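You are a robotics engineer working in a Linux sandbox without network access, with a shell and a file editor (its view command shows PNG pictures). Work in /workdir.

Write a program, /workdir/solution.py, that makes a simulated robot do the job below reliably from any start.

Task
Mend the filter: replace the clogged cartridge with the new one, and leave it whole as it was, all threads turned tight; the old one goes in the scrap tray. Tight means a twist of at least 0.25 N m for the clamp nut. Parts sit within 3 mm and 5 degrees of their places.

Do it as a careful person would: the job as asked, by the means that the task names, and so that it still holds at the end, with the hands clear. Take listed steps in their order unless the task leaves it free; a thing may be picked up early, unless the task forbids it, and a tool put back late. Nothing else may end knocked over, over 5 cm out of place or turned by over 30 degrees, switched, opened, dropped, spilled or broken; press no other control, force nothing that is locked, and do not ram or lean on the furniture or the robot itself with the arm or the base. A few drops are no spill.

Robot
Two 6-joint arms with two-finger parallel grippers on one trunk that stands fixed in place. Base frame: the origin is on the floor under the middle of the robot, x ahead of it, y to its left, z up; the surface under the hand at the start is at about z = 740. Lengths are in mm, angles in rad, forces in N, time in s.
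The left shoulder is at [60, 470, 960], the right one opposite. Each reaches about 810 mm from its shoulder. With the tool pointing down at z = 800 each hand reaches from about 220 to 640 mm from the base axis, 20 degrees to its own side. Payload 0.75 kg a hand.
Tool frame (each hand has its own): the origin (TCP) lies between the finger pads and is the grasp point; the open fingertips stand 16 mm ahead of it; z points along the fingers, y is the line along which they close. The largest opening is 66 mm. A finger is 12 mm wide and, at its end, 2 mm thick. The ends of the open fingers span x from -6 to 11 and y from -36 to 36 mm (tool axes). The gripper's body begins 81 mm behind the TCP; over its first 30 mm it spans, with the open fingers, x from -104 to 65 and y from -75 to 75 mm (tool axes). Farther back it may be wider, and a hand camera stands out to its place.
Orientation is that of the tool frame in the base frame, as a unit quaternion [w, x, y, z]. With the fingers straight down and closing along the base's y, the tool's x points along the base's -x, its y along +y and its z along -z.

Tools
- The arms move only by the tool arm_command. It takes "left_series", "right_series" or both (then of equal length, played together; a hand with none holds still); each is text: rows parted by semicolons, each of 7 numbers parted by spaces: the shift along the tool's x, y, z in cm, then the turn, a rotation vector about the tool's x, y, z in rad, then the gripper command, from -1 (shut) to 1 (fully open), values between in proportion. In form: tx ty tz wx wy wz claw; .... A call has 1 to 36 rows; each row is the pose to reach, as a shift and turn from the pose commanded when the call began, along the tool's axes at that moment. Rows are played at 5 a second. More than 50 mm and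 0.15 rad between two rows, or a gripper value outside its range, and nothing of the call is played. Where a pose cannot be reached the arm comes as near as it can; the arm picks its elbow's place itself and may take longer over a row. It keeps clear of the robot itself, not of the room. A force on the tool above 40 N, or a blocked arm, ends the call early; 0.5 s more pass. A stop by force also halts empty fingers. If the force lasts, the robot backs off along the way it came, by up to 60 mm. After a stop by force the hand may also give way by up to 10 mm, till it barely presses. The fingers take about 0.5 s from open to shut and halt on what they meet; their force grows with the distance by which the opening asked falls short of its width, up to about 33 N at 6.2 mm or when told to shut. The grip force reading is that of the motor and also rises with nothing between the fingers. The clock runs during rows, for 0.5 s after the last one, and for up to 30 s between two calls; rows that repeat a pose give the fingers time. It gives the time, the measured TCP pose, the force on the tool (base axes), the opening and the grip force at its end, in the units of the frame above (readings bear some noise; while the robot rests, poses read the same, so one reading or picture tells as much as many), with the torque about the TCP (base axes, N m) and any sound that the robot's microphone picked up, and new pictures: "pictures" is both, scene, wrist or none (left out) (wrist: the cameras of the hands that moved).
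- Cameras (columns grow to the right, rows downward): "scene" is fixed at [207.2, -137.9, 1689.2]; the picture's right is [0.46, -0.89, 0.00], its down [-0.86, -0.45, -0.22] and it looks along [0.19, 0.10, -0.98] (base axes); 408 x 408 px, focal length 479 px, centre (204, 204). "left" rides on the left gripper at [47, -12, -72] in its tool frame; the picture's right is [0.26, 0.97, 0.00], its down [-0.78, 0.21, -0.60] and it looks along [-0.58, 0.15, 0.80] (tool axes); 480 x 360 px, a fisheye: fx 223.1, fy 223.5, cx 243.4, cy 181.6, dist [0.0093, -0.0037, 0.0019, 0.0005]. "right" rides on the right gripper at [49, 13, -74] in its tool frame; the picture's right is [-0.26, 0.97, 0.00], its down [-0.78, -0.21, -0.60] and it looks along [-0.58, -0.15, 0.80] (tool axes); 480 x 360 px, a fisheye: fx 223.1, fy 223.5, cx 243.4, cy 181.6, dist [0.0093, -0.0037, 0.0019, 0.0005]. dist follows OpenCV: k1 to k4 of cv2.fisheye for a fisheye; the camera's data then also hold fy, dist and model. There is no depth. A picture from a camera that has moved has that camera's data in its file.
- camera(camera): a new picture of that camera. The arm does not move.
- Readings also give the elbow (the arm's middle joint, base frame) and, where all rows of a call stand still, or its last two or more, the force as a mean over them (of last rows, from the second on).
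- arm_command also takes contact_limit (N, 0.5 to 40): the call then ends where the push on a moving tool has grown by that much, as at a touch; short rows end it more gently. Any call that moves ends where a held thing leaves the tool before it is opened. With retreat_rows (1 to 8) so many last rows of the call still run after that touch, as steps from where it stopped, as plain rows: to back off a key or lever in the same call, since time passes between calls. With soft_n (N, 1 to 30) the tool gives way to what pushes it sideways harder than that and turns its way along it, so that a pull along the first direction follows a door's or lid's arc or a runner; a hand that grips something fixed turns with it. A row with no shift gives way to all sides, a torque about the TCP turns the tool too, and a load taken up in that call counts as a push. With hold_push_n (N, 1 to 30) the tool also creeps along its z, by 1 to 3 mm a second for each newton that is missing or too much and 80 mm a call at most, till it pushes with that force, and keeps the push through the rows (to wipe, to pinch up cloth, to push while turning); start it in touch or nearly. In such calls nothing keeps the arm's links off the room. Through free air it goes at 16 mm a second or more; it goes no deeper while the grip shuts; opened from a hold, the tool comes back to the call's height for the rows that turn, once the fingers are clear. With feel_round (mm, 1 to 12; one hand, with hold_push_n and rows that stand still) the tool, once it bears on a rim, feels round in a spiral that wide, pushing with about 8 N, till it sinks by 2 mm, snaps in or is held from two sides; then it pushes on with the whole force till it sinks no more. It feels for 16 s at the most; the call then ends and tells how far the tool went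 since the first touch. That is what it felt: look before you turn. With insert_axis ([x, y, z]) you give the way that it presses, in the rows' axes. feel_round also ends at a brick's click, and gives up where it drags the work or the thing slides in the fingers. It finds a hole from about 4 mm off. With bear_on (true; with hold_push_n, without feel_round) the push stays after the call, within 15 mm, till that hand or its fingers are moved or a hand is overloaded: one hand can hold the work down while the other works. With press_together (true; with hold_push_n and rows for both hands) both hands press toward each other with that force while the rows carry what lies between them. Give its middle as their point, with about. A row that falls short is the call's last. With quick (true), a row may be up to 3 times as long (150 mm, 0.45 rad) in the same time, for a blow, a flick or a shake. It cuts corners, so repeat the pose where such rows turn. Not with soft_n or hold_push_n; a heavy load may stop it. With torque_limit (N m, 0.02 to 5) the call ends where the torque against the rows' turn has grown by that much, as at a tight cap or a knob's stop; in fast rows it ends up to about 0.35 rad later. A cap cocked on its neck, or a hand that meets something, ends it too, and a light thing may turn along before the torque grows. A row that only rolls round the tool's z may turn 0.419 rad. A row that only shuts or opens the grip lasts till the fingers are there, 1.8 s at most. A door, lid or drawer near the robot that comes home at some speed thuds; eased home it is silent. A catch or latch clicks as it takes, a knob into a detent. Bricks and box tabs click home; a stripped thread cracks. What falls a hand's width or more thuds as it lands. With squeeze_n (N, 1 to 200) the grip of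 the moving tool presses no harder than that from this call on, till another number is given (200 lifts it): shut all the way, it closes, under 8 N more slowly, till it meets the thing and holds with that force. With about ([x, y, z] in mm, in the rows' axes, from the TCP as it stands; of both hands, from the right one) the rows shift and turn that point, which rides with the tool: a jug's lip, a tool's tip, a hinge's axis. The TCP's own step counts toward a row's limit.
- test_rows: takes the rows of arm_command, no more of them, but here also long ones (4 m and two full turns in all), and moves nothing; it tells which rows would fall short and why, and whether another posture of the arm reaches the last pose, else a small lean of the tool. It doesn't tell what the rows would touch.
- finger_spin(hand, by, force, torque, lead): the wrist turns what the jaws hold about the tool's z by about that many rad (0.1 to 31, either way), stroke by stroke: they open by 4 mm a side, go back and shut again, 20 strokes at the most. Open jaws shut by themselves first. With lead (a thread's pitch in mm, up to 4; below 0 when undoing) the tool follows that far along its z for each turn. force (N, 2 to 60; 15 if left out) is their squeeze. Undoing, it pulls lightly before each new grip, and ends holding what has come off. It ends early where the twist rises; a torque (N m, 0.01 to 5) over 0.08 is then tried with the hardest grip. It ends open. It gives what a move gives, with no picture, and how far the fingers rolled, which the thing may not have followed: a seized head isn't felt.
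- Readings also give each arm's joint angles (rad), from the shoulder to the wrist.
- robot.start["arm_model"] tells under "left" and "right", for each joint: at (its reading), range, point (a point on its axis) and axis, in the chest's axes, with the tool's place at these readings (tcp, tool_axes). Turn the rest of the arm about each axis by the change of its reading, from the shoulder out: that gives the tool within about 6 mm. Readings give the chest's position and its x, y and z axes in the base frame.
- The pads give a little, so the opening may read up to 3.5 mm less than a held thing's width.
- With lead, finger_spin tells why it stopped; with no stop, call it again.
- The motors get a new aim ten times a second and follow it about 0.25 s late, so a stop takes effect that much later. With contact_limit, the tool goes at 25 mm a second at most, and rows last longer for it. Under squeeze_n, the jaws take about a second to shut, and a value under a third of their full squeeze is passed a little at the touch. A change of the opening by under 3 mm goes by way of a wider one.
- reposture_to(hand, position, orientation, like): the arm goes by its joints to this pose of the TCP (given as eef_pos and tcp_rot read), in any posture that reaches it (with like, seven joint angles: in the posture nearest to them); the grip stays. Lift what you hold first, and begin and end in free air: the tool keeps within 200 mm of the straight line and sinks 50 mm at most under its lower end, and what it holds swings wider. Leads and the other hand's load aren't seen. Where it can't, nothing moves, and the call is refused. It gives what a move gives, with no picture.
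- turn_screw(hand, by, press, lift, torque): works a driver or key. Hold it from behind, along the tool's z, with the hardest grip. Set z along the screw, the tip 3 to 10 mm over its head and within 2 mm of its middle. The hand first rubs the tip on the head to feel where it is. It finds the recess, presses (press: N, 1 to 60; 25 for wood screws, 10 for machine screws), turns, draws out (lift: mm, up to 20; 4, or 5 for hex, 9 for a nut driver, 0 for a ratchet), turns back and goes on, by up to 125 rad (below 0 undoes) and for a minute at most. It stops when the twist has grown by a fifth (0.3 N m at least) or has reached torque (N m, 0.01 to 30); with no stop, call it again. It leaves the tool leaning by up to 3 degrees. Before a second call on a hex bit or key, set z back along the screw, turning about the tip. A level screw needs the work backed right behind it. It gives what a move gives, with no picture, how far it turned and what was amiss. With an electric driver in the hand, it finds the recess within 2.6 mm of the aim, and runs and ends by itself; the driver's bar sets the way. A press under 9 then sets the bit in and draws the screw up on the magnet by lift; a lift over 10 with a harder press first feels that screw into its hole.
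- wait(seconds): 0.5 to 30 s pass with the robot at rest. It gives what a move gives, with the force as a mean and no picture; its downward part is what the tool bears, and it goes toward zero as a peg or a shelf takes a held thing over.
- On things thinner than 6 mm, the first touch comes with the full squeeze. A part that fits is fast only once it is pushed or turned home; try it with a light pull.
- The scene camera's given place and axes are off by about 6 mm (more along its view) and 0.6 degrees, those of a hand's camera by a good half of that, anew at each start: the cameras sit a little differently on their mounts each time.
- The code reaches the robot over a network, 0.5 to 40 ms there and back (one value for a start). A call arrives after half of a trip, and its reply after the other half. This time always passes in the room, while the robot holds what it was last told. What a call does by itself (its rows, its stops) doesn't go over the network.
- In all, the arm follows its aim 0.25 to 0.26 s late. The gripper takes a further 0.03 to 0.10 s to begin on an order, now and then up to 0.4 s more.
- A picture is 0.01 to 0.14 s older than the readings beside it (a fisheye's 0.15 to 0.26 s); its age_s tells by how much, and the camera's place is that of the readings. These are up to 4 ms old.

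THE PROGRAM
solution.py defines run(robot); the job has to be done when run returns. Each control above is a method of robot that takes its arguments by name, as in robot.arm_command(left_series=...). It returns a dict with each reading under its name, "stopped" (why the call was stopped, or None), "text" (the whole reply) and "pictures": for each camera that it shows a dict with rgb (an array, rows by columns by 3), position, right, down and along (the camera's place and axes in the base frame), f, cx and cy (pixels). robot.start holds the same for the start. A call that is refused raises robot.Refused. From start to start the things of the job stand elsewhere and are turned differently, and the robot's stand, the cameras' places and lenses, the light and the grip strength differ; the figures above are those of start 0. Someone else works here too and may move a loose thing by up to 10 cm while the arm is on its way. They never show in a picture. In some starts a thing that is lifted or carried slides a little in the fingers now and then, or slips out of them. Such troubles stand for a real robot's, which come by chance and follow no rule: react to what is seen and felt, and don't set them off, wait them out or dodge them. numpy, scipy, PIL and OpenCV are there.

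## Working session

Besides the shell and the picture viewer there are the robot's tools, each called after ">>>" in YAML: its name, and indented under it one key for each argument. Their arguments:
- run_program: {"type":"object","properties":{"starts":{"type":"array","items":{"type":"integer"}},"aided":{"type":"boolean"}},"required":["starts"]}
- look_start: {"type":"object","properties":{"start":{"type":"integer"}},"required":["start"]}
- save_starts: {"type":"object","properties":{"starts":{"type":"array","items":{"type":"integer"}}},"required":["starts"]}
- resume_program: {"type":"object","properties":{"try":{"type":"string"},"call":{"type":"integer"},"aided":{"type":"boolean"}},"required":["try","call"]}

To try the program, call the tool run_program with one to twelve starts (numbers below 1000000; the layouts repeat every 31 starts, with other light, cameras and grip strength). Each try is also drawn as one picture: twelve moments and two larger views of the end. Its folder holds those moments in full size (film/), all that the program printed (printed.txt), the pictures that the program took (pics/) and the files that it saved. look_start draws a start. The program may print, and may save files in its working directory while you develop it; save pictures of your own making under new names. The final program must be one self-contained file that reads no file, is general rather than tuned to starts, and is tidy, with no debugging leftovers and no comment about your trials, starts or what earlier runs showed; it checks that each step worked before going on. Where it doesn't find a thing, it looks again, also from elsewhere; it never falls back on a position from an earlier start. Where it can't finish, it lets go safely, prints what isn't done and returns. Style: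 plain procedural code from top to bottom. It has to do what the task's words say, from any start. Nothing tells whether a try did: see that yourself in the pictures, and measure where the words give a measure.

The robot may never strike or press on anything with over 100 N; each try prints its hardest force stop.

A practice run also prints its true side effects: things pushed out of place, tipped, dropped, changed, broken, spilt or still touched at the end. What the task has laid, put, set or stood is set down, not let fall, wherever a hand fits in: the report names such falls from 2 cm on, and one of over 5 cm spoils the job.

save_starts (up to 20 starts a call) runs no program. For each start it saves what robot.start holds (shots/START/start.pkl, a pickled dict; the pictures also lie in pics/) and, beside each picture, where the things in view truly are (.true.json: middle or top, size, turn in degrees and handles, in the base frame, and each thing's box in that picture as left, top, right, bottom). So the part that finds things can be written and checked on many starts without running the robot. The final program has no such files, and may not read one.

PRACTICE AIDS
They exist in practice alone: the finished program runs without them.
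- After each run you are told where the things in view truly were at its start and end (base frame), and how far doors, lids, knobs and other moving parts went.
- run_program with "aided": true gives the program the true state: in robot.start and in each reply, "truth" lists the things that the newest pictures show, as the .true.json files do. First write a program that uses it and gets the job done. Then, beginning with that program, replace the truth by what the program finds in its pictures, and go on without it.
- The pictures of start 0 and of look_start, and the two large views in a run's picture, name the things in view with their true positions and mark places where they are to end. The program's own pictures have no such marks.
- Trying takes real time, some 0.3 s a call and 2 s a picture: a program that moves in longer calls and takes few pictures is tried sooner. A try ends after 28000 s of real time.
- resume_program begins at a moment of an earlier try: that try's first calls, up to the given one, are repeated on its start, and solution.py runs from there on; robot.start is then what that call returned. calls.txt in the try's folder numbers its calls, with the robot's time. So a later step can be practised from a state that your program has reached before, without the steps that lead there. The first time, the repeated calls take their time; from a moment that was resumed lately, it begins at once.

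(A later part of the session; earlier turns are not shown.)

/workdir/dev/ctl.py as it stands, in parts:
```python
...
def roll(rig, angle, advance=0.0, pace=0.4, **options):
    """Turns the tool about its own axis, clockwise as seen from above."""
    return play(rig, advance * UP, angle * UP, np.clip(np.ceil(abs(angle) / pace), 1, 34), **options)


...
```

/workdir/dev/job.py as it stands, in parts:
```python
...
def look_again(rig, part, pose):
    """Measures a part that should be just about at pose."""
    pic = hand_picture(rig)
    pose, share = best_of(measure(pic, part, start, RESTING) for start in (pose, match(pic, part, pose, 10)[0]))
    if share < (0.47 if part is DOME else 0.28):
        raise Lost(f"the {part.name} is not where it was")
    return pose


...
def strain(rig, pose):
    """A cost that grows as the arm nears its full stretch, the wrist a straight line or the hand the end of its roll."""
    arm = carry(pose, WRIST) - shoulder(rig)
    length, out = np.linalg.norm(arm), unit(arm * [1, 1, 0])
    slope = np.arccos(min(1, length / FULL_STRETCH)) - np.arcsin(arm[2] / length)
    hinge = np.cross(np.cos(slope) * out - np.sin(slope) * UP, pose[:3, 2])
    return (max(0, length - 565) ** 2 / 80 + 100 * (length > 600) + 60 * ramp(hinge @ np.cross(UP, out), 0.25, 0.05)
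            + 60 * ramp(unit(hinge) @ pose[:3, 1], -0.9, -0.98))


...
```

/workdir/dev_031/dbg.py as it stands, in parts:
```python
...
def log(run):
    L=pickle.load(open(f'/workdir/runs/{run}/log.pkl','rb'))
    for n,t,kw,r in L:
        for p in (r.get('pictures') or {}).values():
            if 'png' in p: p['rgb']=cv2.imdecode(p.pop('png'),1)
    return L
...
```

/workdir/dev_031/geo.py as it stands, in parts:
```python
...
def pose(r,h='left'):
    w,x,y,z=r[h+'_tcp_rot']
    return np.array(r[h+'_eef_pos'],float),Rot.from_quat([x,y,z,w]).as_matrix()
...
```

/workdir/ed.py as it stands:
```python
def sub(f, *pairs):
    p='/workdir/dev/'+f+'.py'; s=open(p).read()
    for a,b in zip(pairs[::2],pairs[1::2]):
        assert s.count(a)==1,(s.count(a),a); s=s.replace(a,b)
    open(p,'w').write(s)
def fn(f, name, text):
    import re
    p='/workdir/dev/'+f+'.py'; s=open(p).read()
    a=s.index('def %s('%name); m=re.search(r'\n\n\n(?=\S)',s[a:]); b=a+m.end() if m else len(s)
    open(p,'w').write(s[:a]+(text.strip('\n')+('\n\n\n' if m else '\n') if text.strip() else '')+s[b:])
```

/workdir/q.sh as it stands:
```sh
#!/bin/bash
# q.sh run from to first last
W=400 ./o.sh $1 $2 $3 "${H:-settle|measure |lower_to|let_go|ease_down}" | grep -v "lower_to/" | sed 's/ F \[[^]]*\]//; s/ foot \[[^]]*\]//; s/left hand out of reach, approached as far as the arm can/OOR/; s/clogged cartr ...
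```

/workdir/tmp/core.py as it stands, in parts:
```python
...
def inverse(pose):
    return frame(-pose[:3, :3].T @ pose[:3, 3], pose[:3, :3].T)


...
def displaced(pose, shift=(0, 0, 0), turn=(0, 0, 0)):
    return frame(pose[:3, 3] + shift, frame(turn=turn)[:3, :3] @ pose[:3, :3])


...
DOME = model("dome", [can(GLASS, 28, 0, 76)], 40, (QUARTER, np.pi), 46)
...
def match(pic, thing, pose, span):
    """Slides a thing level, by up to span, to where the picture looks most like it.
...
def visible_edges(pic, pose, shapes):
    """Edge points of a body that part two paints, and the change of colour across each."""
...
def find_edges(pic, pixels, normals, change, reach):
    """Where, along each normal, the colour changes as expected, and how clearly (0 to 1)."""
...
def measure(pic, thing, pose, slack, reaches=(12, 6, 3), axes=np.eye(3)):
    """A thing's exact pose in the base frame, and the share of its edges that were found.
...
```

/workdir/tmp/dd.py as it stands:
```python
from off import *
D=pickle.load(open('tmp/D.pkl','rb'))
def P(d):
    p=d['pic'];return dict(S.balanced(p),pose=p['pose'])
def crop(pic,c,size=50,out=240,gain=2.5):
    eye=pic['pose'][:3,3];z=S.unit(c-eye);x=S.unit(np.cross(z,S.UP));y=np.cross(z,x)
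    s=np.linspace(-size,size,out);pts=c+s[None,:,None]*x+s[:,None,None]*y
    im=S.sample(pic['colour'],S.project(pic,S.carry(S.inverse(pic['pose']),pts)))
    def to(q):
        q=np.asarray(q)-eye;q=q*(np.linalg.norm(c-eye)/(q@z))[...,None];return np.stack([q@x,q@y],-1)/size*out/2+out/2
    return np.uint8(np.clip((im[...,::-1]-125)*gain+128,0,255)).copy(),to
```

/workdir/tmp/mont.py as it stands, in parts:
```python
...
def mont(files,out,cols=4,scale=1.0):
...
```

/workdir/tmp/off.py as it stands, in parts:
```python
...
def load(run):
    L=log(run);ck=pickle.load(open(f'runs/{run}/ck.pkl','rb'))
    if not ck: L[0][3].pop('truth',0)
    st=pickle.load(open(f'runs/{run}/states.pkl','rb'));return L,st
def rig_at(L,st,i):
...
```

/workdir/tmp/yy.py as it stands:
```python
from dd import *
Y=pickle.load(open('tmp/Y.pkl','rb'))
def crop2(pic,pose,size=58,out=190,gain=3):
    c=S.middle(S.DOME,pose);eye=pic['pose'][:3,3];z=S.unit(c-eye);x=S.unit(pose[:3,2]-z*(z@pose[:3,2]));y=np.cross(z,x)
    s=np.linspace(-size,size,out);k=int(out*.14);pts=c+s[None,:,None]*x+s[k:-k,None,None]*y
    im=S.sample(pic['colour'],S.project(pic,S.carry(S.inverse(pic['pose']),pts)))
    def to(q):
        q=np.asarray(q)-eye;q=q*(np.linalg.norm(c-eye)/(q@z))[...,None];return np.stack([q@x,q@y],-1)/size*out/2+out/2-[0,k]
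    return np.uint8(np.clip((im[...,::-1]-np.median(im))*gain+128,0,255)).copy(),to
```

```bash
cd /workdir && H="settle|measure |lower_to|let_go|ease_down|seat_gap" W=125 ./q.sh 034_start81 0 0 1 52; python3 - <<'E'
import sys; sys.path[:0]=['tmp']
from off import *
L,st=load('034_start81')
for i in range(1,12):
    if 'left_eef_pos' in L[i][3]: print(i,L[i][0],L[i][1].split('/')[-3:],np.round(L[i][3]['right_joint angles'],1),L[i][3]['right_eef_pos'])
E
```

```text
== step 0 test
#1 plan_grip RAISED the right hand cannot get at the dome t231 tcp [280 235 805] ax [9 40] op 65.8
Trying the other arm: the right hand cannot get at the dome.
 #5 unwind/move/push ['right hand out of reach, approached as far as the arm can: row 3 (row 3: joint 4 at its end (1 is at t
 #6 unwind/move/push ['right hand out of reach, approached as far as the arm can: row 1 (row 1: joint 4 at its end (1 is at t
#11 measure_mount 0.94 [43 -10 -71]
#14 measure_mount 0.97 [43 -10 -71]
#35 plan_grip lean 0.76 twist -0.31 stretch 437 cost 2
#39 recognise 0.41 dome at [277 263 767] tilt 90 hd 118 err [-3 4 -0] tilt 90
#44 look_again dome at [277 264 768] tilt 90 hd -62 err [-3 5 0] tilt 90
#46 close_on t280 tcp [283 252 775] ax [-18 34] op 55.8
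#46 free_spot [281 77 740] twist -1.1
#51 check_hold [30 -0 37] [-41 0] dome at [264 46 908] tilt 46 hd -127 err [-3 1 2] tilt 134
#57 plan_grip lean 0.00 twist 0.00 stretch 444 cost 0
#64 recognise 0.81 dome at [279 73 778] tilt 179 hd -73 err [-1 2 0] tilt 180
#64 plan_grip lean 0.76 twist 1.64 stretch 455 cost 12
#70 recognise 0.71 dome at [281 75 777] tilt 179 hd -113 err [0 4 -0] tilt 180
#75 look_again dome at [279 76 776] tilt 179 hd -92 err [-1 5 -1] tilt 180
#77 close_on t322 tcp [284 78 774] ax [-34 -19] op 55.7
#77 free_spot [350 156 768] twist -1.1
#84 check_hold [31 -0 -24] [-39 0] dome at [321 92 916] tilt 136 hd -116 err [-2 3 -0] tilt 135
#91 plan_grip lean 0.75 twist -1.02 stretch 520 cost 4
#96 recognise 0.24 dome at [324 121 767] tilt 90 hd -121 err [-1 1 -1] tilt 90
#98 look_again RAISED the dome is not where it was t352 tcp [321 92 841] ax [18 34] op 65.8
Trying again: the dome is not where it was.
#109 recognise 0.73 dome at [324 123 767] tilt 90 hd 63 err [-1 3 -1] tilt 90
#109 plan_grip lean 0.76 twist -1.01 stretch 518 cost 7
#114 recognise 0.31 dome at [323 122 767] tilt 90 hd 63 err [-2 2 -1] tilt 90
#116 look_again RAISED the dome is not where it was t372 tcp [313 93 841] ax [18 34] op 65.8
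Trying again: the dome is not where it was.
#127 recognise 0.65 dome at [323 122 767] tilt 90 hd -117 err [-2 2 -1] tilt 90
#127 plan_grip lean 0.75 twist -1.00 stretch 518 cost 7
#131 recognise 0.35 dome at [325 121 767] tilt 90 hd 63 err [-0 1 -1] tilt 90
#133 look_again RAISED the dome is not where it was t391 tcp [313 92 840] ax [18 34] op 65.8
Trying again: the dome is not where it was.
#144 recognise 0.59 dome at [325 124 767] tilt 90 hd -114 err [-0 4 -1] tilt 90
#144 plan_grip lean 0.75 twist -0.95 stretch 523 cost 4
#148 recognise 0.35 dome at [325 121 767] tilt 90 hd 63 err [-0 1 -1] tilt 90
#150 look_again RAISED the dome is not where it was t410 tcp [315 93 841] ax [16 35] op 65.8
Trying again: the dome is not where it was.
#161 recognise 0.74 dome at [324 123 767] tilt 90 hd 63 err [-1 3 -1] tilt 90
#161 plan_grip lean 0.76 twist -0.99 stretch 518 cost 6
#165 recognise 0.31 dome at [323 122 768] tilt 90 hd -118 err [-2 2 -1] tilt 90
#167 look_again RAISED the dome is not where it was t429 tcp [313 92 841] ax [18 34] op 65.8
Trying again: the dome is not where it was.
#178 recognise 0.71 dome at [323 123 767] tilt 90 hd 63 err [-2 3 -1] tilt 90
#178 plan_grip lean 0.76 twist -1.00 stretch 518 cost 6
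#182 recognise 0.39 dome at [325 121 767] tilt 90 hd -116 err [-1 1 -1] tilt 90
#187 look_again dome at [322 123 769] tilt 90 hd -118 err [-3 3 0] tilt 90
#188 close_on t453 tcp [316 111 773] ax [17 35] op 56.5
#188 free_spot [281 77 740] twist -1.1
#193 check_hold [34 0 39] [-42 -0] dome at [264 52 913] tilt 46 hd -128 err [-1 3 -0] tilt 45
1 wait [''] [ 1.3  1.2  0.   0.6 -3.1 -0.6  2.2] [267.6, 233.7, 796.3]
2 arm_command ['rise', 'move', 'push'] [ 1.3  1.1  0.   0.5 -3.1 -0.8  2.2] [264.8, 230.9, 895.0]
3 arm_command ['rise', 'move', 'push'] [ 1.3  1.1  0.   0.5 -3.1 -0.8  2.2] [263.9, 231.7, 919.1]
4 arm_command ['travel', 'unwind', 'roll'] [ 1.3  1.   0.   0.5 -3.1 -0.8  1.1] [264.4, 232.1, 924.8]
5 arm_command ['unwind', 'move', 'push'] [ 1.3  1.   0.   0.5 -3.1 -0.8  1.3] [265.3, 232.7, 925.9]
6 arm_command ['unwind', 'move', 'push'] [ 1.3  0.9  0.   0.8 -3.1 -0.7  1.4] [266.1, 213.8, 931.2]
7 reposture_to ['go_to_lookout', 'travel', 'unwind'] [ 0.6 -0.2  0.   1.9 -0.   1.5  0. ] [291.9, -310.3, 1038.0]
8 arm_command ['travel', 'move', 'push'] [ 0.6 -0.6  0.   2.2 -0.   1.5  0.1] [220.1, -367.1, 1045.8]
9 arm_command ['travel', 'move', 'push'] [ 0.6 -0.6  0.   2.2 -0.   1.5  0.1] [219.1, -367.8, 1045.3]
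10 wait ['transfer', 'bring_over', 'hand_picture'] [ 0.6 -0.6  0.   2.2 -0.   1.5  0.1] [219.1, -367.9, 1045.2]
```

```bash
cd /workdir && cat > tmp/t39.py <<'E'
from off import *
L,st=load('034_start81');ims=[]
for i in (96,114,131):
    rig,pic,W,T=rig_at(L,st,i);p0=rig.places['dome']
    g,sc=S.match(pic,S.DOME,p0,20);print('score',sc,[round(S.measure(pic,S.DOME,s,S.RESTING)[1],2) for s in(p0,g)])
    p,sh=S.measure(pic,S.DOME,g,S.RESTING)
    q=dict(pic,colour=121*pic['colour']/(pic['colour'].mean(-1,keepdims=True)+1))
    im=cv2.resize(np.uint8(np.clip(pic['colour'][...,::-1],0,255)),None,fx=2,fy=2)
    P,px,n,ch=S.visible_edges(q,S.inverse(pic['pose'])@p,S.DOME.shapes);f,c=S.find_edges(q,px,n,ch,3)
    for a,b,cc in zip(px,f,c): cv2.circle(im,tuple(np.round(a*2+.5).astype(int)),1,(0,255,255) if np.hypot(*(a-b))<1.2 and cc>.2 else (0,0,255),-1)
    ims.append(im[60:440,260:680])
mont(ims,'tmp/a.png',3,1)
E
python3 tmp/t39.py
```

```text
score 0.7898400900658479 [0.25, 0.3]
score 0.8220358382057272 [0.44, 0.46]
score 0.8131797174316013 [0.42, 0.34]
```

View /workdir/tmp/a.png

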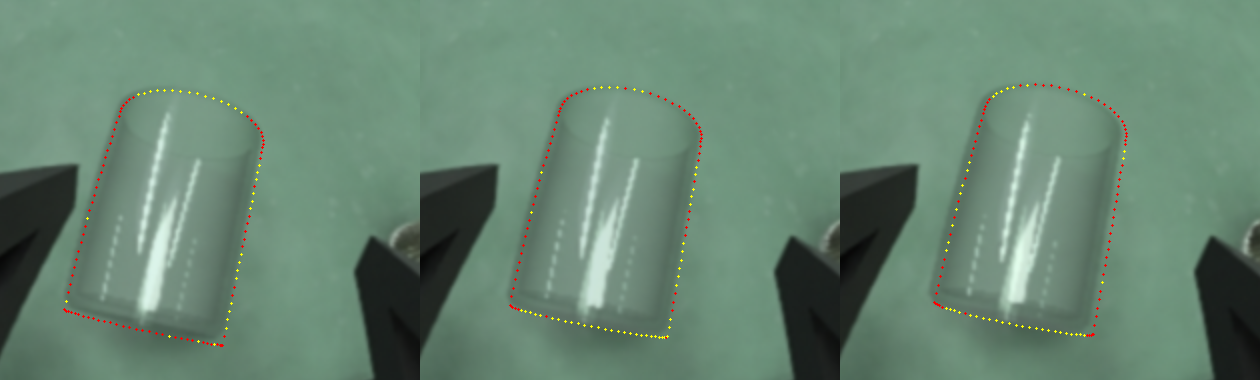

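```bash
cd /workdir && cat > tmp/t40.py <<'E'
from yy import *
pos=[];neg=[]
for d in Y:
    pic=P(d);p=d['pose']
    f=lambda p:max(S.measure(pic,S.DOME,s,S.RESTING)[1] for s in(p,S.match(pic,S.DOME,p,10)[0]))
    pos.append(f(S.displaced(p,(3,-3,0))))
    for s in(-1,1): neg.append(f(S.displaced(p,s*85*np.cross(S.UP,p[:3,2]))))
print(np.percentile(pos,[0,2,10,50]).round(2),np.percentile(neg,[50,75,90,98,100]).round(2))
E
python3 tmp/t40.py; python3 - <<'E'
from ed import *
sub('job','(0.47 if part is DOME else 0.28)','(0.47 if part is DOME and abs(pose[2, 2]) > 0.5 else 0.28)')
E
```

```text
[0.45 0.5  0.58 0.68] [0.17 0.25 0.32 0.4  0.59]
```

```bash
cd /workdir && grep -n "0.47 if" dev/job.py && cp -r dev dev_034 && cat > tmp/s1.py <<'E'
_SCEN=[[('DOME','table',100,(0,0),0.3)],[('DOME','table',100,(0,0),-0.3)],[('DOME','table',120,(0,0),0)],
[('DOME','rod',5,(-60,30),0)],
[('NEW','table',100,(0,0),0.2),('DOME','table',60,(0,0),0.5)],[('DOME','table',60,(0,0),-0.5),('NUT','table',90,(0,0),0)]]
E
cat tmp/drop.py tmp/s1.py > tmp/x.py; rm -rf tmp/slots; mkdir tmp/slots; chmod 777 tmp/slots; EXTRA=tmp/x.py ./mk.sh
```

```text
297:    if share < (0.47 if part is DOME and abs(pose[2, 2]) > 0.5 else 0.28):
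```

>>> run_program:
  starts: [137,143,51,155,157,162]
  aided: true

```text
start 137: the program ran to its end; ended at 700 s after 539 calls; force stops 0; side effects: none; picture: runs/035_start137/film.png
truly, at the start (base frame, mm): new cartridge middle [487.0, 90.0, 770.0], turned 79.0 degrees; filter dome middle [415.0, -40.0, 818.0], turned -90.0 degrees; clamp nut middle [415.0, -40.0, 870.0], turned -90.0 degrees; clogged cartridge middle [415.0, -40.0, 818.0], turned -90.0 degrees; scrap top [415.0, -220.0, 744.0], turned -90.0 degrees; scrap tray middle [415.0, -220.0, 757.0], turned -90.0 degrees; filter leaflet middle [657.0, 51.0, 873.0], turned -86.0 degrees; white hose plug middle [330.0, 309.0, 748.0], turned 90.0 degrees; red hose plug middle [370.0, 309.0, 748.0], turned 90.0 degrees; blue hose plug middle [290.0, 309.0, 748.0], turned 90.0 degrees; yellow hose plug middle [410.0, 309.0, 748.0], turned 90.0 degrees; green hose plug middle [250.0, 309.0, 748.0], turned 90.0 degrees
truly, at the end (base frame, mm): new cartridge middle [416.0, -39.0, 818.0], turned 65.0 degrees; filter dome middle [415.0, -40.0, 818.0], turned -165.0 degrees; clamp nut middle [415.0, -40.0, 870.0], turned -135.0 degrees; clogged cartridge middle [417.0, -218.0, 774.0], turned -101.0 degrees; scrap top [415.0, -220.0, 744.0], turned -90.0 degrees; green hose plug middle [250.0, 309.0, 748.0], turned 90.0 degrees; blue hose plug middle [290.0, 309.0, 748.0], turned 90.0 degrees; white hose plug middle [330.0, 309.0, 748.0], turned 90.0 degrees; red hose plug middle [370.0, 309.0, 748.0], turned 90.0 degrees; yellow hose plug middle [410.0, 309.0, 748.0], turned 90.0 degrees; scrap tray middle [415.0, -220.0, 757.0], turned -90.0 degrees; orange work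 t-shirt middle [359.0, -559.0, 782.0], its own corners (two of the hem, then the upper outer ends) [[404.0, -464.0, 742.0], [257.0, -530.0, 742.0], [264.0, -581.0, 753.0], [408.0, -525.0, 741.0]], the middle of its top edge [264.0, -598.0, 742.0], 13% lying open
Trying FORCED NEW table 100 0.2 ([467.0, 76.0, 770.0], 0)
Trying again: the new cartridge slipped out of the fingers.
Trying FORCED DOME table 60 0.5 ([241.0, -149.0, 778.0], 0)
Trying again: the dome slipped out of the fingers.
Trying again: the dome slipped out of the fingers.
Done: the filter is whole and tight, and the clogged cartridge is in the tray.

start 143: the program ran to its end; ended at 508 s after 401 calls; force stops 0; side effects: none; picture: runs/035_start143/film.png
truly, at the start (base frame, mm): new cartridge middle [445.0, 82.0, 770.0], turned 31.0 degrees; filter dome middle [415.0, -40.0, 818.0], turned -90.0 degrees; clamp nut middle [415.0, -40.0, 870.0], turned -90.0 degrees; clogged cartridge middle [415.0, -40.0, 818.0], turned -90.0 degrees; scrap top [415.0, -220.0, 744.0], turned -90.0 degrees; scrap tray middle [415.0, -220.0, 757.0], turned -90.0 degrees; white hose plug middle [330.0, 309.0, 748.0], turned 90.0 degrees; red hose plug middle [370.0, 309.0, 748.0], turned 90.0 degrees; blue hose plug middle [290.0, 309.0, 748.0], turned 90.0 degrees; yellow hose plug middle [410.0, 309.0, 748.0], turned 90.0 degrees; green hose plug middle [250.0, 309.0, 748.0], turned 90.0 degrees; orange work t-shirt middle [359.0, -559.0, 782.0], its own corners (two of the hem, then the upper outer ends) [[404.0, -464.0, 742.0], [257.0, -530.0, 742.0], [264.0, -581.0, 753.0], [408.0, -525.0, 741.0]], the middle of its top edge [264.0, -598.0, 742.0], 13% lying open; filter leaflet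 middle [730.0, 76.0, 873.0], turned -102.0 degrees
truly, at the end (base frame, mm): new cartridge middle [414.0, -41.0, 818.0], turned 52.0 degrees; filter dome middle [416.0, -40.0, 818.0], turned -47.0 degrees; clamp nut middle [415.0, -40.0, 870.0], turned -134.0 degrees; clogged cartridge middle [413.0, -221.0, 774.0], turned -105.0 degrees; scrap top [415.0, -220.0, 744.0], turned -90.0 degrees; green hose plug middle [250.0, 309.0, 748.0], turned 90.0 degrees; blue hose plug middle [290.0, 309.0, 748.0], turned 90.0 degrees; white hose plug middle [330.0, 309.0, 748.0], turned 90.0 degrees; red hose plug middle [370.0, 309.0, 748.0], turned 90.0 degrees; yellow hose plug middle [410.0, 309.0, 748.0], turned 90.0 degrees; scrap tray middle [415.0, -220.0, 757.0], turned -90.0 degrees; orange work t-shirt middle [359.0, -559.0, 782.0], its own corners (two of the hem, then the upper outer ends) [[404.0, -464.0, 742.0], [257.0, -530.0, 742.0], [264.0, -581.0, 753.0], [408.0, -525.0, 741.0]], the middle of its top edge [264.0, -598.0, 742.0], 13% lying open
Trying FORCED DOME table 60 -0.5 ([330.0, -33.0, 778.0], 0)
Trying again: the dome slipped out of the fingers.
Trying FORCED NUT table 90 0 ([278.0, 43.0, 754.0], 0)
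Trying again: the clamp nut slipped out of the fingers.
Done: the filter is whole and tight, and the clogged cartridge is in the tray.

start 51: the program ran to its end; ended at 445 s after 361 calls; force stops 0; side effects: none; picture: runs/035_start51/film.png
truly, at the start (base frame, mm): new cartridge middle [404.0, 235.0, 770.0], turned 37.0 degrees; filter dome middle [415.0, 110.0, 818.0], turned -90.0 degrees; clamp nut middle [415.0, 110.0, 870.0], turned -90.0 degrees; clogged cartridge middle [415.0, 110.0, 818.0], turned -90.0 degrees; scrap top [415.0, -70.0, 744.0], turned -90.0 degrees; scrap tray middle [415.0, -70.0, 757.0], turned -90.0 degrees
truly, at the end (base frame, mm): new cartridge middle [415.0, 109.0, 818.0], turned 54.0 degrees; filter dome middle [415.0, 110.0, 818.0], turned -77.0 degrees; clamp nut middle [415.0, 110.0, 870.0], turned -127.0 degrees; clogged cartridge middle [405.0, -64.0, 774.0], turned -101.0 degrees; scrap top [415.0, -70.0, 744.0], turned -90.0 degrees; orange work t-shirt middle [359.0, -409.0, 782.0], its own corners (two of the hem, then the upper outer ends) [[404.0, -314.0, 742.0], [257.0, -380.0, 742.0], [264.0, -431.0, 753.0], [408.0, -375.0, 741.0]], the middle of its top edge [264.0, -448.0, 742.0], 13% lying open; green hose plug middle [250.0, 459.0, 748.0], turned 90.0 degrees; blue hose plug middle [290.0, 459.0, 748.0], turned 90.0 degrees; white hose plug middle [330.0, 459.0, 748.0], turned 90.0 degrees; red hose plug middle [370.0, 459.0, 748.0], turned 90.0 degrees; yellow hose plug middle [410.0, 459.0, 748.0], turned 90.0 degrees
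Trying FORCED DOME table 100 0.3 ([252.0, 69.0, 778.0], 0)
Trying again: the dome slipped out of the fingers.
Done: the filter is whole and tight, and the clogged cartridge is in the tray.

start 155: the program ran to its end; ended at 550 s after 437 calls; force stops 0; side effects: none; picture: runs/035_start155/film.png
truly, at the start (base frame, mm): new cartridge middle [438.0, 131.0, 770.0], turned -7.0 degrees; filter dome middle [415.0, 10.0, 818.0], turned -90.0 degrees; clamp nut middle [415.0, 10.0, 870.0], turned -90.0 degrees; clogged cartridge middle [415.0, 10.0, 818.0], turned -90.0 degrees; scrap top [415.0, -170.0, 744.0], turned -90.0 degrees; white hose plug middle [330.0, 359.0, 748.0], turned 90.0 degrees; blue hose plug middle [290.0, 359.0, 748.0], turned 90.0 degrees; red hose plug middle [370.0, 359.0, 748.0], turned 90.0 degrees; scrap tray middle [415.0, -170.0, 757.0], turned -90.0 degrees; green hose plug middle [250.0, 359.0, 748.0], turned 90.0 degrees; yellow hose plug middle [410.0, 359.0, 748.0], turned 90.0 degrees; filter leaflet middle [702.0, 15.0, 873.0], turned -75.0 degrees
truly, at the end (base frame, mm): new cartridge middle [415.0, 11.0, 818.0], turned 29.0 degrees; filter dome middle [414.0, 11.0, 818.0], turned 71.0 degrees; clamp nut middle [415.0, 10.0, 870.0], turned -113.0 degrees; clogged cartridge middle [383.0, -150.0, 774.0], turned -104.0 degrees; scrap top [415.0, -170.0, 744.0], turned -90.0 degrees; orange work t-shirt middle [359.0, -509.0, 782.0], its own corners (two of the hem, then the upper outer ends) [[404.0, -414.0, 742.0], [257.0, -480.0, 742.0], [264.0, -531.0, 753.0], [408.0, -475.0, 741.0]], the middle of its top edge [264.0, -548.0, 742.0], 13% lying open; white hose plug middle [330.0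, 359.0, 748.0], turned 90.0 degrees; red hose plug middle [370.0, 359.0, 748.0], turned 90.0 degrees; yellow hose plug middle [410.0, 359.0, 748.0], turned 90.0 degrees; scrap tray middle [415.0, -170.0, 757.0], turned -90.0 degrees
Trying FORCED DOME table 120 0 ([296.0, 282.0, 769.0], 90)
Trying again: the dome slipped out of the fingers.
Trying again: the dome is not where it was.
Done: the filter is whole and tight, and the clogged cartridge is in the tray.

start 157: the program ran to its end; ended at 712 s after 543 calls; force stops 0; side effects: none; picture: runs/035_start157/film.png
truly, at the start (base frame, mm): new cartridge middle [578.0, 136.0, 770.0], turned -170.0 degrees; filter dome middle [465.0, 110.0, 818.0], turned -90.0 degrees; clamp nut middle [465.0, 110.0, 870.0], turned -90.0 degrees; clogged cartridge middle [465.0, 110.0, 818.0], turned -90.0 degrees; scrap top [465.0, -70.0, 744.0], turned -90.0 degrees; scrap tray middle [465.0, -70.0, 757.0], turned -90.0 degrees
truly, at the end (base frame, mm): new cartridge middle [464.0, 110.0, 818.0], turned -175.0 degrees; filter dome middle [465.0, 111.0, 818.0], turned 107.0 degrees; clamp nut middle [465.0, 110.0, 870.0], turned 45.0 degrees; clogged cartridge middle [428.0, -49.0, 774.0], turned -100.0 degrees; scrap top [465.0, -70.0, 744.0], turned -90.0 degrees; orange work t-shirt middle [409.0, -409.0, 782.0], its own corners (two of the hem, then the upper outer ends) [[454.0, -313.0, 742.0], [307.0, -380.0, 742.0], [314.0, -431.0, 753.0], [458.0, -375.0, 741.0]], the middle of its top edge [314.0, -448.0, 742.0], 13% lying open; red hose plug middle [420.0, 459.0, 748.0], turned 90.0 degrees; yellow hose plug middle [460.0, 459.0, 748.0], turned 90.0 degrees
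Trying FORCED DOME rod 5 0 ([226.0, 147.0, 768.0], 89)
Trying again: the dome slipped out of the fingers.
Trying again: the dome slipped out of the fingers.
Done: the filter is whole and tight, and the clogged cartridge is in the tray.

start 162: the program ran to its end; ended at 462 s after 356 calls; force stops 0; side effects: none; picture: runs/035_start162/film.png
truly, at the start (base frame, mm): new cartridge middle [531.0, 301.0, 770.0], turned -145.0 degrees; filter dome middle [465.0, 110.0, 818.0], turned -90.0 degrees; clamp nut middle [465.0, 110.0, 870.0], turned -90.0 degrees; clogged cartridge middle [465.0, 110.0, 818.0], turned -90.0 degrees; scrap top [465.0, -70.0, 744.0], turned -90.0 degrees; scrap tray middle [465.0, -70.0, 757.0], turned -90.0 degrees; blue hose plug middle [340.0, 459.0, 748.0], turned 90.0 degrees; green hose plug middle [300.0, 459.0, 748.0], turned 90.0 degrees; white hose plug middle [380.0, 459.0, 748.0], turned 90.0 degrees; red hose plug middle [420.0, 459.0, 748.0], turned 90.0 degrees; orange work t-shirt middle [409.0, -409.0, 782.0], its own corners (two of the hem, then the upper outer ends) [[454.0, -313.0, 742.0], [307.0, -380.0, 742.0], [314.0, -431.0, 753.0], [458.0, -375.0, 741.0]], the middle of its top edge [314.0, -448.0, 742.0], 13% lying open; yellow hose plug middle [460.0, 459.0, 748.0], turned 90.0 degrees
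truly, at the end (base frame, mm): new cartridge middle [466.0, 109.0, 818.0], turned -167.0 degrees; filter dome middle [466.0, 110.0, 818.0], turned -89.0 degrees; clamp nut middle [465.0, 110.0, 870.0], turned -15.0 degrees; clogged cartridge middle [429.0, -46.0, 774.0], turned -99.0 degrees; scrap top [465.0, -70.0, 744.0], turned -90.0 degrees; orange work t-shirt middle [409.0, -409.0, 782.0], its own corners (two of the hem, then the upper outer ends) [[454.0, -313.0, 742.0], [307.0, -380.0, 742.0], [314.0, -431.0, 753.0], [458.0, -375.0, 741.0]], the middle of its top edge [314.0, -448.0, 742.0], 13% lying open; green hose plug middle [300.0, 459.0, 748.0], turned 90.0 degrees; blue hose plug middle [340.0, 459.0, 748.0], turned 90.0 degrees; white hose plug middle [380.0, 459.0, 748.0], turned 90.0 degrees; red hose plug middle [420.0, 459.0, 748.0], turned 90.0 degrees; yellow hose plug middle [460.0, 459.0, 748.0], turned 90.0 degrees
Trying FORCED DOME table 100 -0.3 ([421.0, 257.0, 778.0], 0)
Trying again: the dome slipped out of the fingers.
Trying again: the clamp nut is not where it was.
Done: the filter is whole and tight, and the clogged cartridge is in the tray.
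```

```bash
cd /workdir && cat > tmp/t41.py <<'E'
from off import *
import glob
for r in sorted(glob.glob('runs/03[2-5]*')):
    L=pickle.load(open(r+'/log.pkl','rb'))
    ys=[(i,t['yaw'],t['centre'][2]) for i,(n,tag,k,rep) in enumerate(L) if 'screw_on/seat_gap' in tag and n=='camera' for t in rep['truth'] if t['name']=='clamp nut']
    if len(ys)<2: continue
    W=[(k,rep) for n,tag,k,rep in L if 'wrench' in tag];h='left' if 'left_series' in W[0][0] else 'right'
    tq=[rep[h+'_torque'][2] for k,rep in W]
    st=[(L[i][3][h+'_joint angles'][6]-L[i-1][3][h+'_joint angles'][6],L[i][3][h+'_torque'][2]) for i in range(ys[-2][0],ys[-1][0]) if L[i][1].endswith('screw_on/roll')]
    print(r[5:],h[0],'on',ys[-2][1:],'end',ys[-1][1:],'diff %4.0f'%((ys[-1][1]-ys[-2][1]+180)%360-180),'turns %.2f'%(abs(sum(s[0] for s in st))/2/np.pi),'free %.2f'%np.median([s[1] for s in st]),'n',len(tq),'last',np.round(tq[-3:],2))
E
python3 tmp/t41.py
```

```text
032_start43 l on (-120.0, 877.0) end (-140.0, 870.0) diff  -20 turns 6.06 free 0.08 n 12 last [0.53 0.49 0.52]
032_start44 r on (-121.0, 877.0) end (-143.0, 870.0) diff  -22 turns 6.06 free 0.07 n 3 last [0.45 0.53 0.56]
032_start46 l on (-113.0, 877.0) end (-133.0, 870.0) diff  -20 turns 6.07 free 0.07 n 9 last [0.44 0.53 0.53]
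032_start47 l on (-107.0, 877.0) end (-147.0, 870.0) diff  -40 turns 6.15 free 0.08 n 3 last [0.51 0.52 0.56]
033_start106 r on (-157.0, 877.0) end (-178.0, 870.0) diff  -21 turns 6.07 free 0.07 n 4 last [0.49 0.51 0.53]
033_start112 r on (154.0, 877.0) end (131.0, 870.0) diff  -23 turns 6.08 free 0.08 n 17 last [0.51 0.55 0.58]
033_start48 l on (-87.0, 877.0) end (-110.0, 870.0) diff  -23 turns 6.06 free 0.08 n 7 last [0.49 0.5  0.57]
033_start49 l on (-119.0, 877.0) end (-140.0, 870.0) diff  -21 turns 6.05 free 0.10 n 13 last [0.51 0.49 0.62]
033_start75 r on (-113.0, 877.0) end (-132.0, 870.0) diff  -19 turns 6.05 free 0.09 n 15 last [0.48 0.57 0.53]
034_start81 r on (-115.0, 877.0) end (167.0, 870.0) diff  -78 turns 6.22 free 0.08 n 13 last [0.49 0.52 0.58]
035_start137 r on (-112.0, 877.0) end (-135.0, 870.0) diff  -23 turns 6.07 free 0.10 n 4 last [0.57 0.55 0.59]
035_start143 r on (-112.0, 877.0) end (-134.0, 870.0) diff  -22 turns 6.07 free 0.10 n 14 last [0.5  0.53 0.55]
035_start155 l on (-91.0, 877.0) end (-113.0, 870.0) diff  -22 turns 6.07 free 0.10 n 11 last [0.5  0.51 0.54]
035_start157 l on (66.0, 877.0) end (45.0, 870.0) diff  -21 turns 6.07 free 0.09 n 15 last [0.5 0.5 0.5]
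035_start162 l on (8.0, 877.0) end (-15.0, 870.0) diff  -23 turns 6.08 free 0.10 n 4 last [0.57 0.51 0.49]
035_start51 l on (-106.0, 877.0) end (-127.0, 870.0) diff  -21 turns 6.05 free 0.07 n 8 last [0.49 0.52 0.54]
```

```bash
cd /workdir && cp -r dev dev_035 2>/dev/null; cat dev/vis.py dev/ctl.py dev/job.py > solution.py && python3 - <<'E'
import ast,re,collections
s=open('solution.py').read();t=ast.parse(s)
loads=collections.Counter(n.id for n in ast.walk(t) if isinstance(n,ast.Name) and isinstance(n.ctx,ast.Load))
for n in t.body:
    names=[n.name] if isinstance(n,(ast.FunctionDef,ast.ClassDef)) else [x.id for g in getattr(n,'targets',[]) for x in ast.walk(g) if isinstance(x,ast.Name)]
    for k in names:
        if not loads[k]: print('unused',k)
    if isinstance(n,ast.FunctionDef):
        l={x.id for x in ast.walk(n) if isinstance(x,ast.Name) and isinstance(x.ctx,ast.Load)}
        st={x.id for x in ast.walk(n) if isinstance(x,ast.Name) and isinstance(x.ctx,ast.Store)}|{a.arg for a in n.args.args}
        if st-l-{'_'}: print('unused local',n.name,st-l-{'_'})
        top={m.name for m in t.body if isinstance(m,ast.FunctionDef)}
        if st&top: print('shadows',n.name,st&top)
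print([(i+1,len(l)) for i,l in enumerate(s.split('\n')) if len(l)>120], len(s.split('\n')))
print(re.findall(r'.*(?:truth|open\(|pickle|import |print\().*',s))
E
```

```text
shadows resting {'ground'}
shadows postures {'ground'}
shadows ray_depths {'middle'}
shadows find_edges {'rise', 'reach'}
shadows align {'reach'}
shadows recognise {'ground'}
shadows learn_error {'postures'}
shadows settle {'within'}
unused run
[(1108, 121)] 1664
['from types import SimpleNamespace', 'import cv2', 'import numpy as np', 'from scipy.spatial.transform import Rotation', 'def foot_is_open(pic, pose):', '        return pose if foot_is_open(pic, pose) else end_for_end', '            print(f"Trying again: {trouble}.")', '            print(f"Trying the other arm: {trouble}.")', '        print(f"Letting go on the spot: {trouble}.")', '            print(f"Stopped: {trouble}. Not done: {\'; \'.join(words for _, words in STEPS[number:])}.")', '        print("Done: the filter is whole and tight, and the clogged cartridge is in the tray.")', '        print(f"The hand could not be withdrawn: {trouble}.")']
```

```bash
cd /workdir && python3 - <<'E'
import re
from ed import *
def infn(f,name,a,b):
    p='dev/'+f+'.py';s=open(p).read();i=s.index('def %s('%name);j=s.index('\n\n\n',i)
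    open(p,'w').write(s[:i]+re.sub(r'\b%s\b'%a,b,s[i:j])+s[j:])
infn('vis','ray_depths','middle','closest');infn('vis','find_edges','rise','jump');infn('ctl','learn_error','postures','stances')
for f in('ctl','job'):
    p='dev/'+f+'.py';s=open(p).read()
    s=re.sub(r'\bground\(','ground_under(',s);s=re.sub(r'\bwithin\(','over_box(',s);s=re.sub(r'\breach\(','from_shoulder(',s)
    open(p,'w').write(s)
sub('job','''"""A cost that grows as the arm nears its full stretch, the wrist a straight line or the hand the end of its roll."""''','''"""A cost that grows as the arm nears full stretch, the wrist a straight line or the hand its end of roll."""''')
E
cat dev/vis.py dev/ctl.py dev/job.py > solution.py; awk 'length>120{print FILENAME": "FNR": "$0}' solution.py; python3 - <<'E'
import ast,builtins
s=open('/workdir/solution.py').read();t=ast.parse(s)
import sys;sys.path.insert(0,'/workdir');import solution
for n in t.body:
    if isinstance(n,ast.FunctionDef):
        st={x.id for x in ast.walk(n) if isinstance(x,ast.Name) and isinstance(x.ctx,ast.Store)}|{a.arg for a in ast.walk(n) if isinstance(a,ast.arg)}|{x.name for x in ast.walk(n) if isinstance(x,(ast.FunctionDef,ast.ExceptHandler))}
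        bad={x.id for x in ast.walk(n) if isinstance(x,ast.Name)}-st-set(vars(solution))-set(vars(builtins))
        if bad: print(n.name,bad)
print('ok')
E
diff -r dev dev_035 | grep -c '^<'; md5sum solution.py
```

```text
ok
23
69bc2eac3526382a5ceb9a9f19b770ab  solution.py
```

>>> run_program:
  starts: [12,168]

```text
start 12: the program ran to its end; ended at 443 s after 332 calls; force stops 0; side effects: none; picture: runs/036_start12/film.png
truly, at the start (base frame, mm): new cartridge middle [514.0, -12.0, 770.0], turned 98.0 degrees; filter dome middle [415.0, 60.0, 818.0], turned -90.0 degrees; clamp nut middle [415.0, 60.0, 870.0], turned -90.0 degrees; clogged cartridge middle [415.0, 60.0, 818.0], turned -90.0 degrees; scrap top [415.0, -120.0, 744.0], turned -90.0 degrees; scrap tray middle [415.0, -120.0, 757.0], turned -90.0 degrees
truly, at the end (base frame, mm): new cartridge middle [415.0, 60.0, 818.0], turned 119.0 degrees; filter dome middle [415.0, 59.0, 818.0], turned -82.0 degrees; clamp nut middle [415.0, 60.0, 870.0], turned -143.0 degrees; clogged cartridge middle [376.0, -96.0, 774.0], turned -104.0 degrees; scrap top [415.0, -120.0, 744.0], turned -90.0 degrees; orange work t-shirt middle [359.0, -459.0, 782.0], its own corners (two of the hem, then the upper outer ends) [[404.0, -364.0, 742.0], [257.0, -430.0, 742.0], [264.0, -481.0, 753.0], [408.0, -425.0, 741.0]], the middle of its top edge [264.0, -498.0, 742.0], 13% lying open; yellow hose plug middle [410.0, 409.0, 748.0], turned 90.0 degrees; scrap tray middle [415.0, -120.0, 757.0], turned -90.0 degrees
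Done: the filter is whole and tight, and the clogged cartridge is in the tray.

start 168: the program ran to its end; ended at 445 s after 327 calls; force stops 0; side effects: none; picture: runs/036_start168/film.png
truly, at the start (base frame, mm): new cartridge middle [487.0, 91.0, 770.0], turned 79.0 degrees; filter dome middle [415.0, -40.0, 818.0], turned -90.0 degrees; clamp nut middle [415.0, -40.0, 870.0], turned -90.0 degrees; clogged cartridge middle [415.0, -40.0, 818.0], turned -90.0 degrees; scrap top [415.0, -220.0, 744.0], turned -90.0 degrees; scrap tray middle [415.0, -220.0, 757.0], turned -90.0 degrees; white hose plug middle [330.0, 309.0, 748.0], turned 90.0 degrees; red hose plug middle [370.0, 309.0, 748.0], turned 90.0 degrees; blue hose plug middle [290.0, 309.0, 748.0], turned 90.0 degrees; yellow hose plug middle [410.0, 309.0, 748.0], turned 90.0 degrees; green hose plug middle [250.0, 309.0, 748.0], turned 90.0 degrees; filter leaflet middle [657.0, 51.0, 873.0], turned -86.0 degrees; orange work t-shirt middle [359.0, -559.0, 782.0], its own corners (two of the hem, then the upper outer ends) [[404.0, -463.0, 742.0], [257.0, -530.0, 742.0], [264.0, -581.0, 753.0], [408.0, -525.0, 741.0]], the middle of its top edge [264.0, -598.0, 742.0], 13% lying open
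truly, at the end (base frame, mm): new cartridge middle [414.0, -40.0, 818.0], turned 76.0 degrees; filter dome middle [415.0, -40.0, 818.0], turned -90.0 degrees; clamp nut middle [415.0, -40.0, 870.0], turned -134.0 degrees; clogged cartridge middle [414.0, -220.0, 774.0], turned -99.0 degrees; scrap top [415.0, -220.0, 744.0], turned -90.0 degrees; green hose plug middle [250.0, 309.0, 748.0], turned 90.0 degrees; blue hose plug middle [290.0, 309.0, 748.0], turned 90.0 degrees; white hose plug middle [330.0, 309.0, 748.0], turned 90.0 degrees; red hose plug middle [370.0, 309.0, 748.0], turned 90.0 degrees; yellow hose plug middle [410.0, 309.0, 748.0], turned 90.0 degrees; scrap tray middle [415.0, -220.0, 757.0], turned -90.0 degrees; orange work t-shirt middle [359.0, -559.0, 782.0], its own corners (two of the hem, then the upper outer ends) [[404.0, -463.0, 742.0], [257.0, -530.0, 742.0], [264.0, -581.0, 753.0], [408.0, -525.0, 741.0]], the middle of its top edge [264.0, -598.0, 742.0], 13% lying open
Done: the filter is whole and tight, and the clogged cartridge is in the tray.
```

```bash
cd /workdir && md5sum solution.py && cp solution.py final_036.py
```

```text
69bc2eac3526382a5ceb9a9f19b770ab  solution.py
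```

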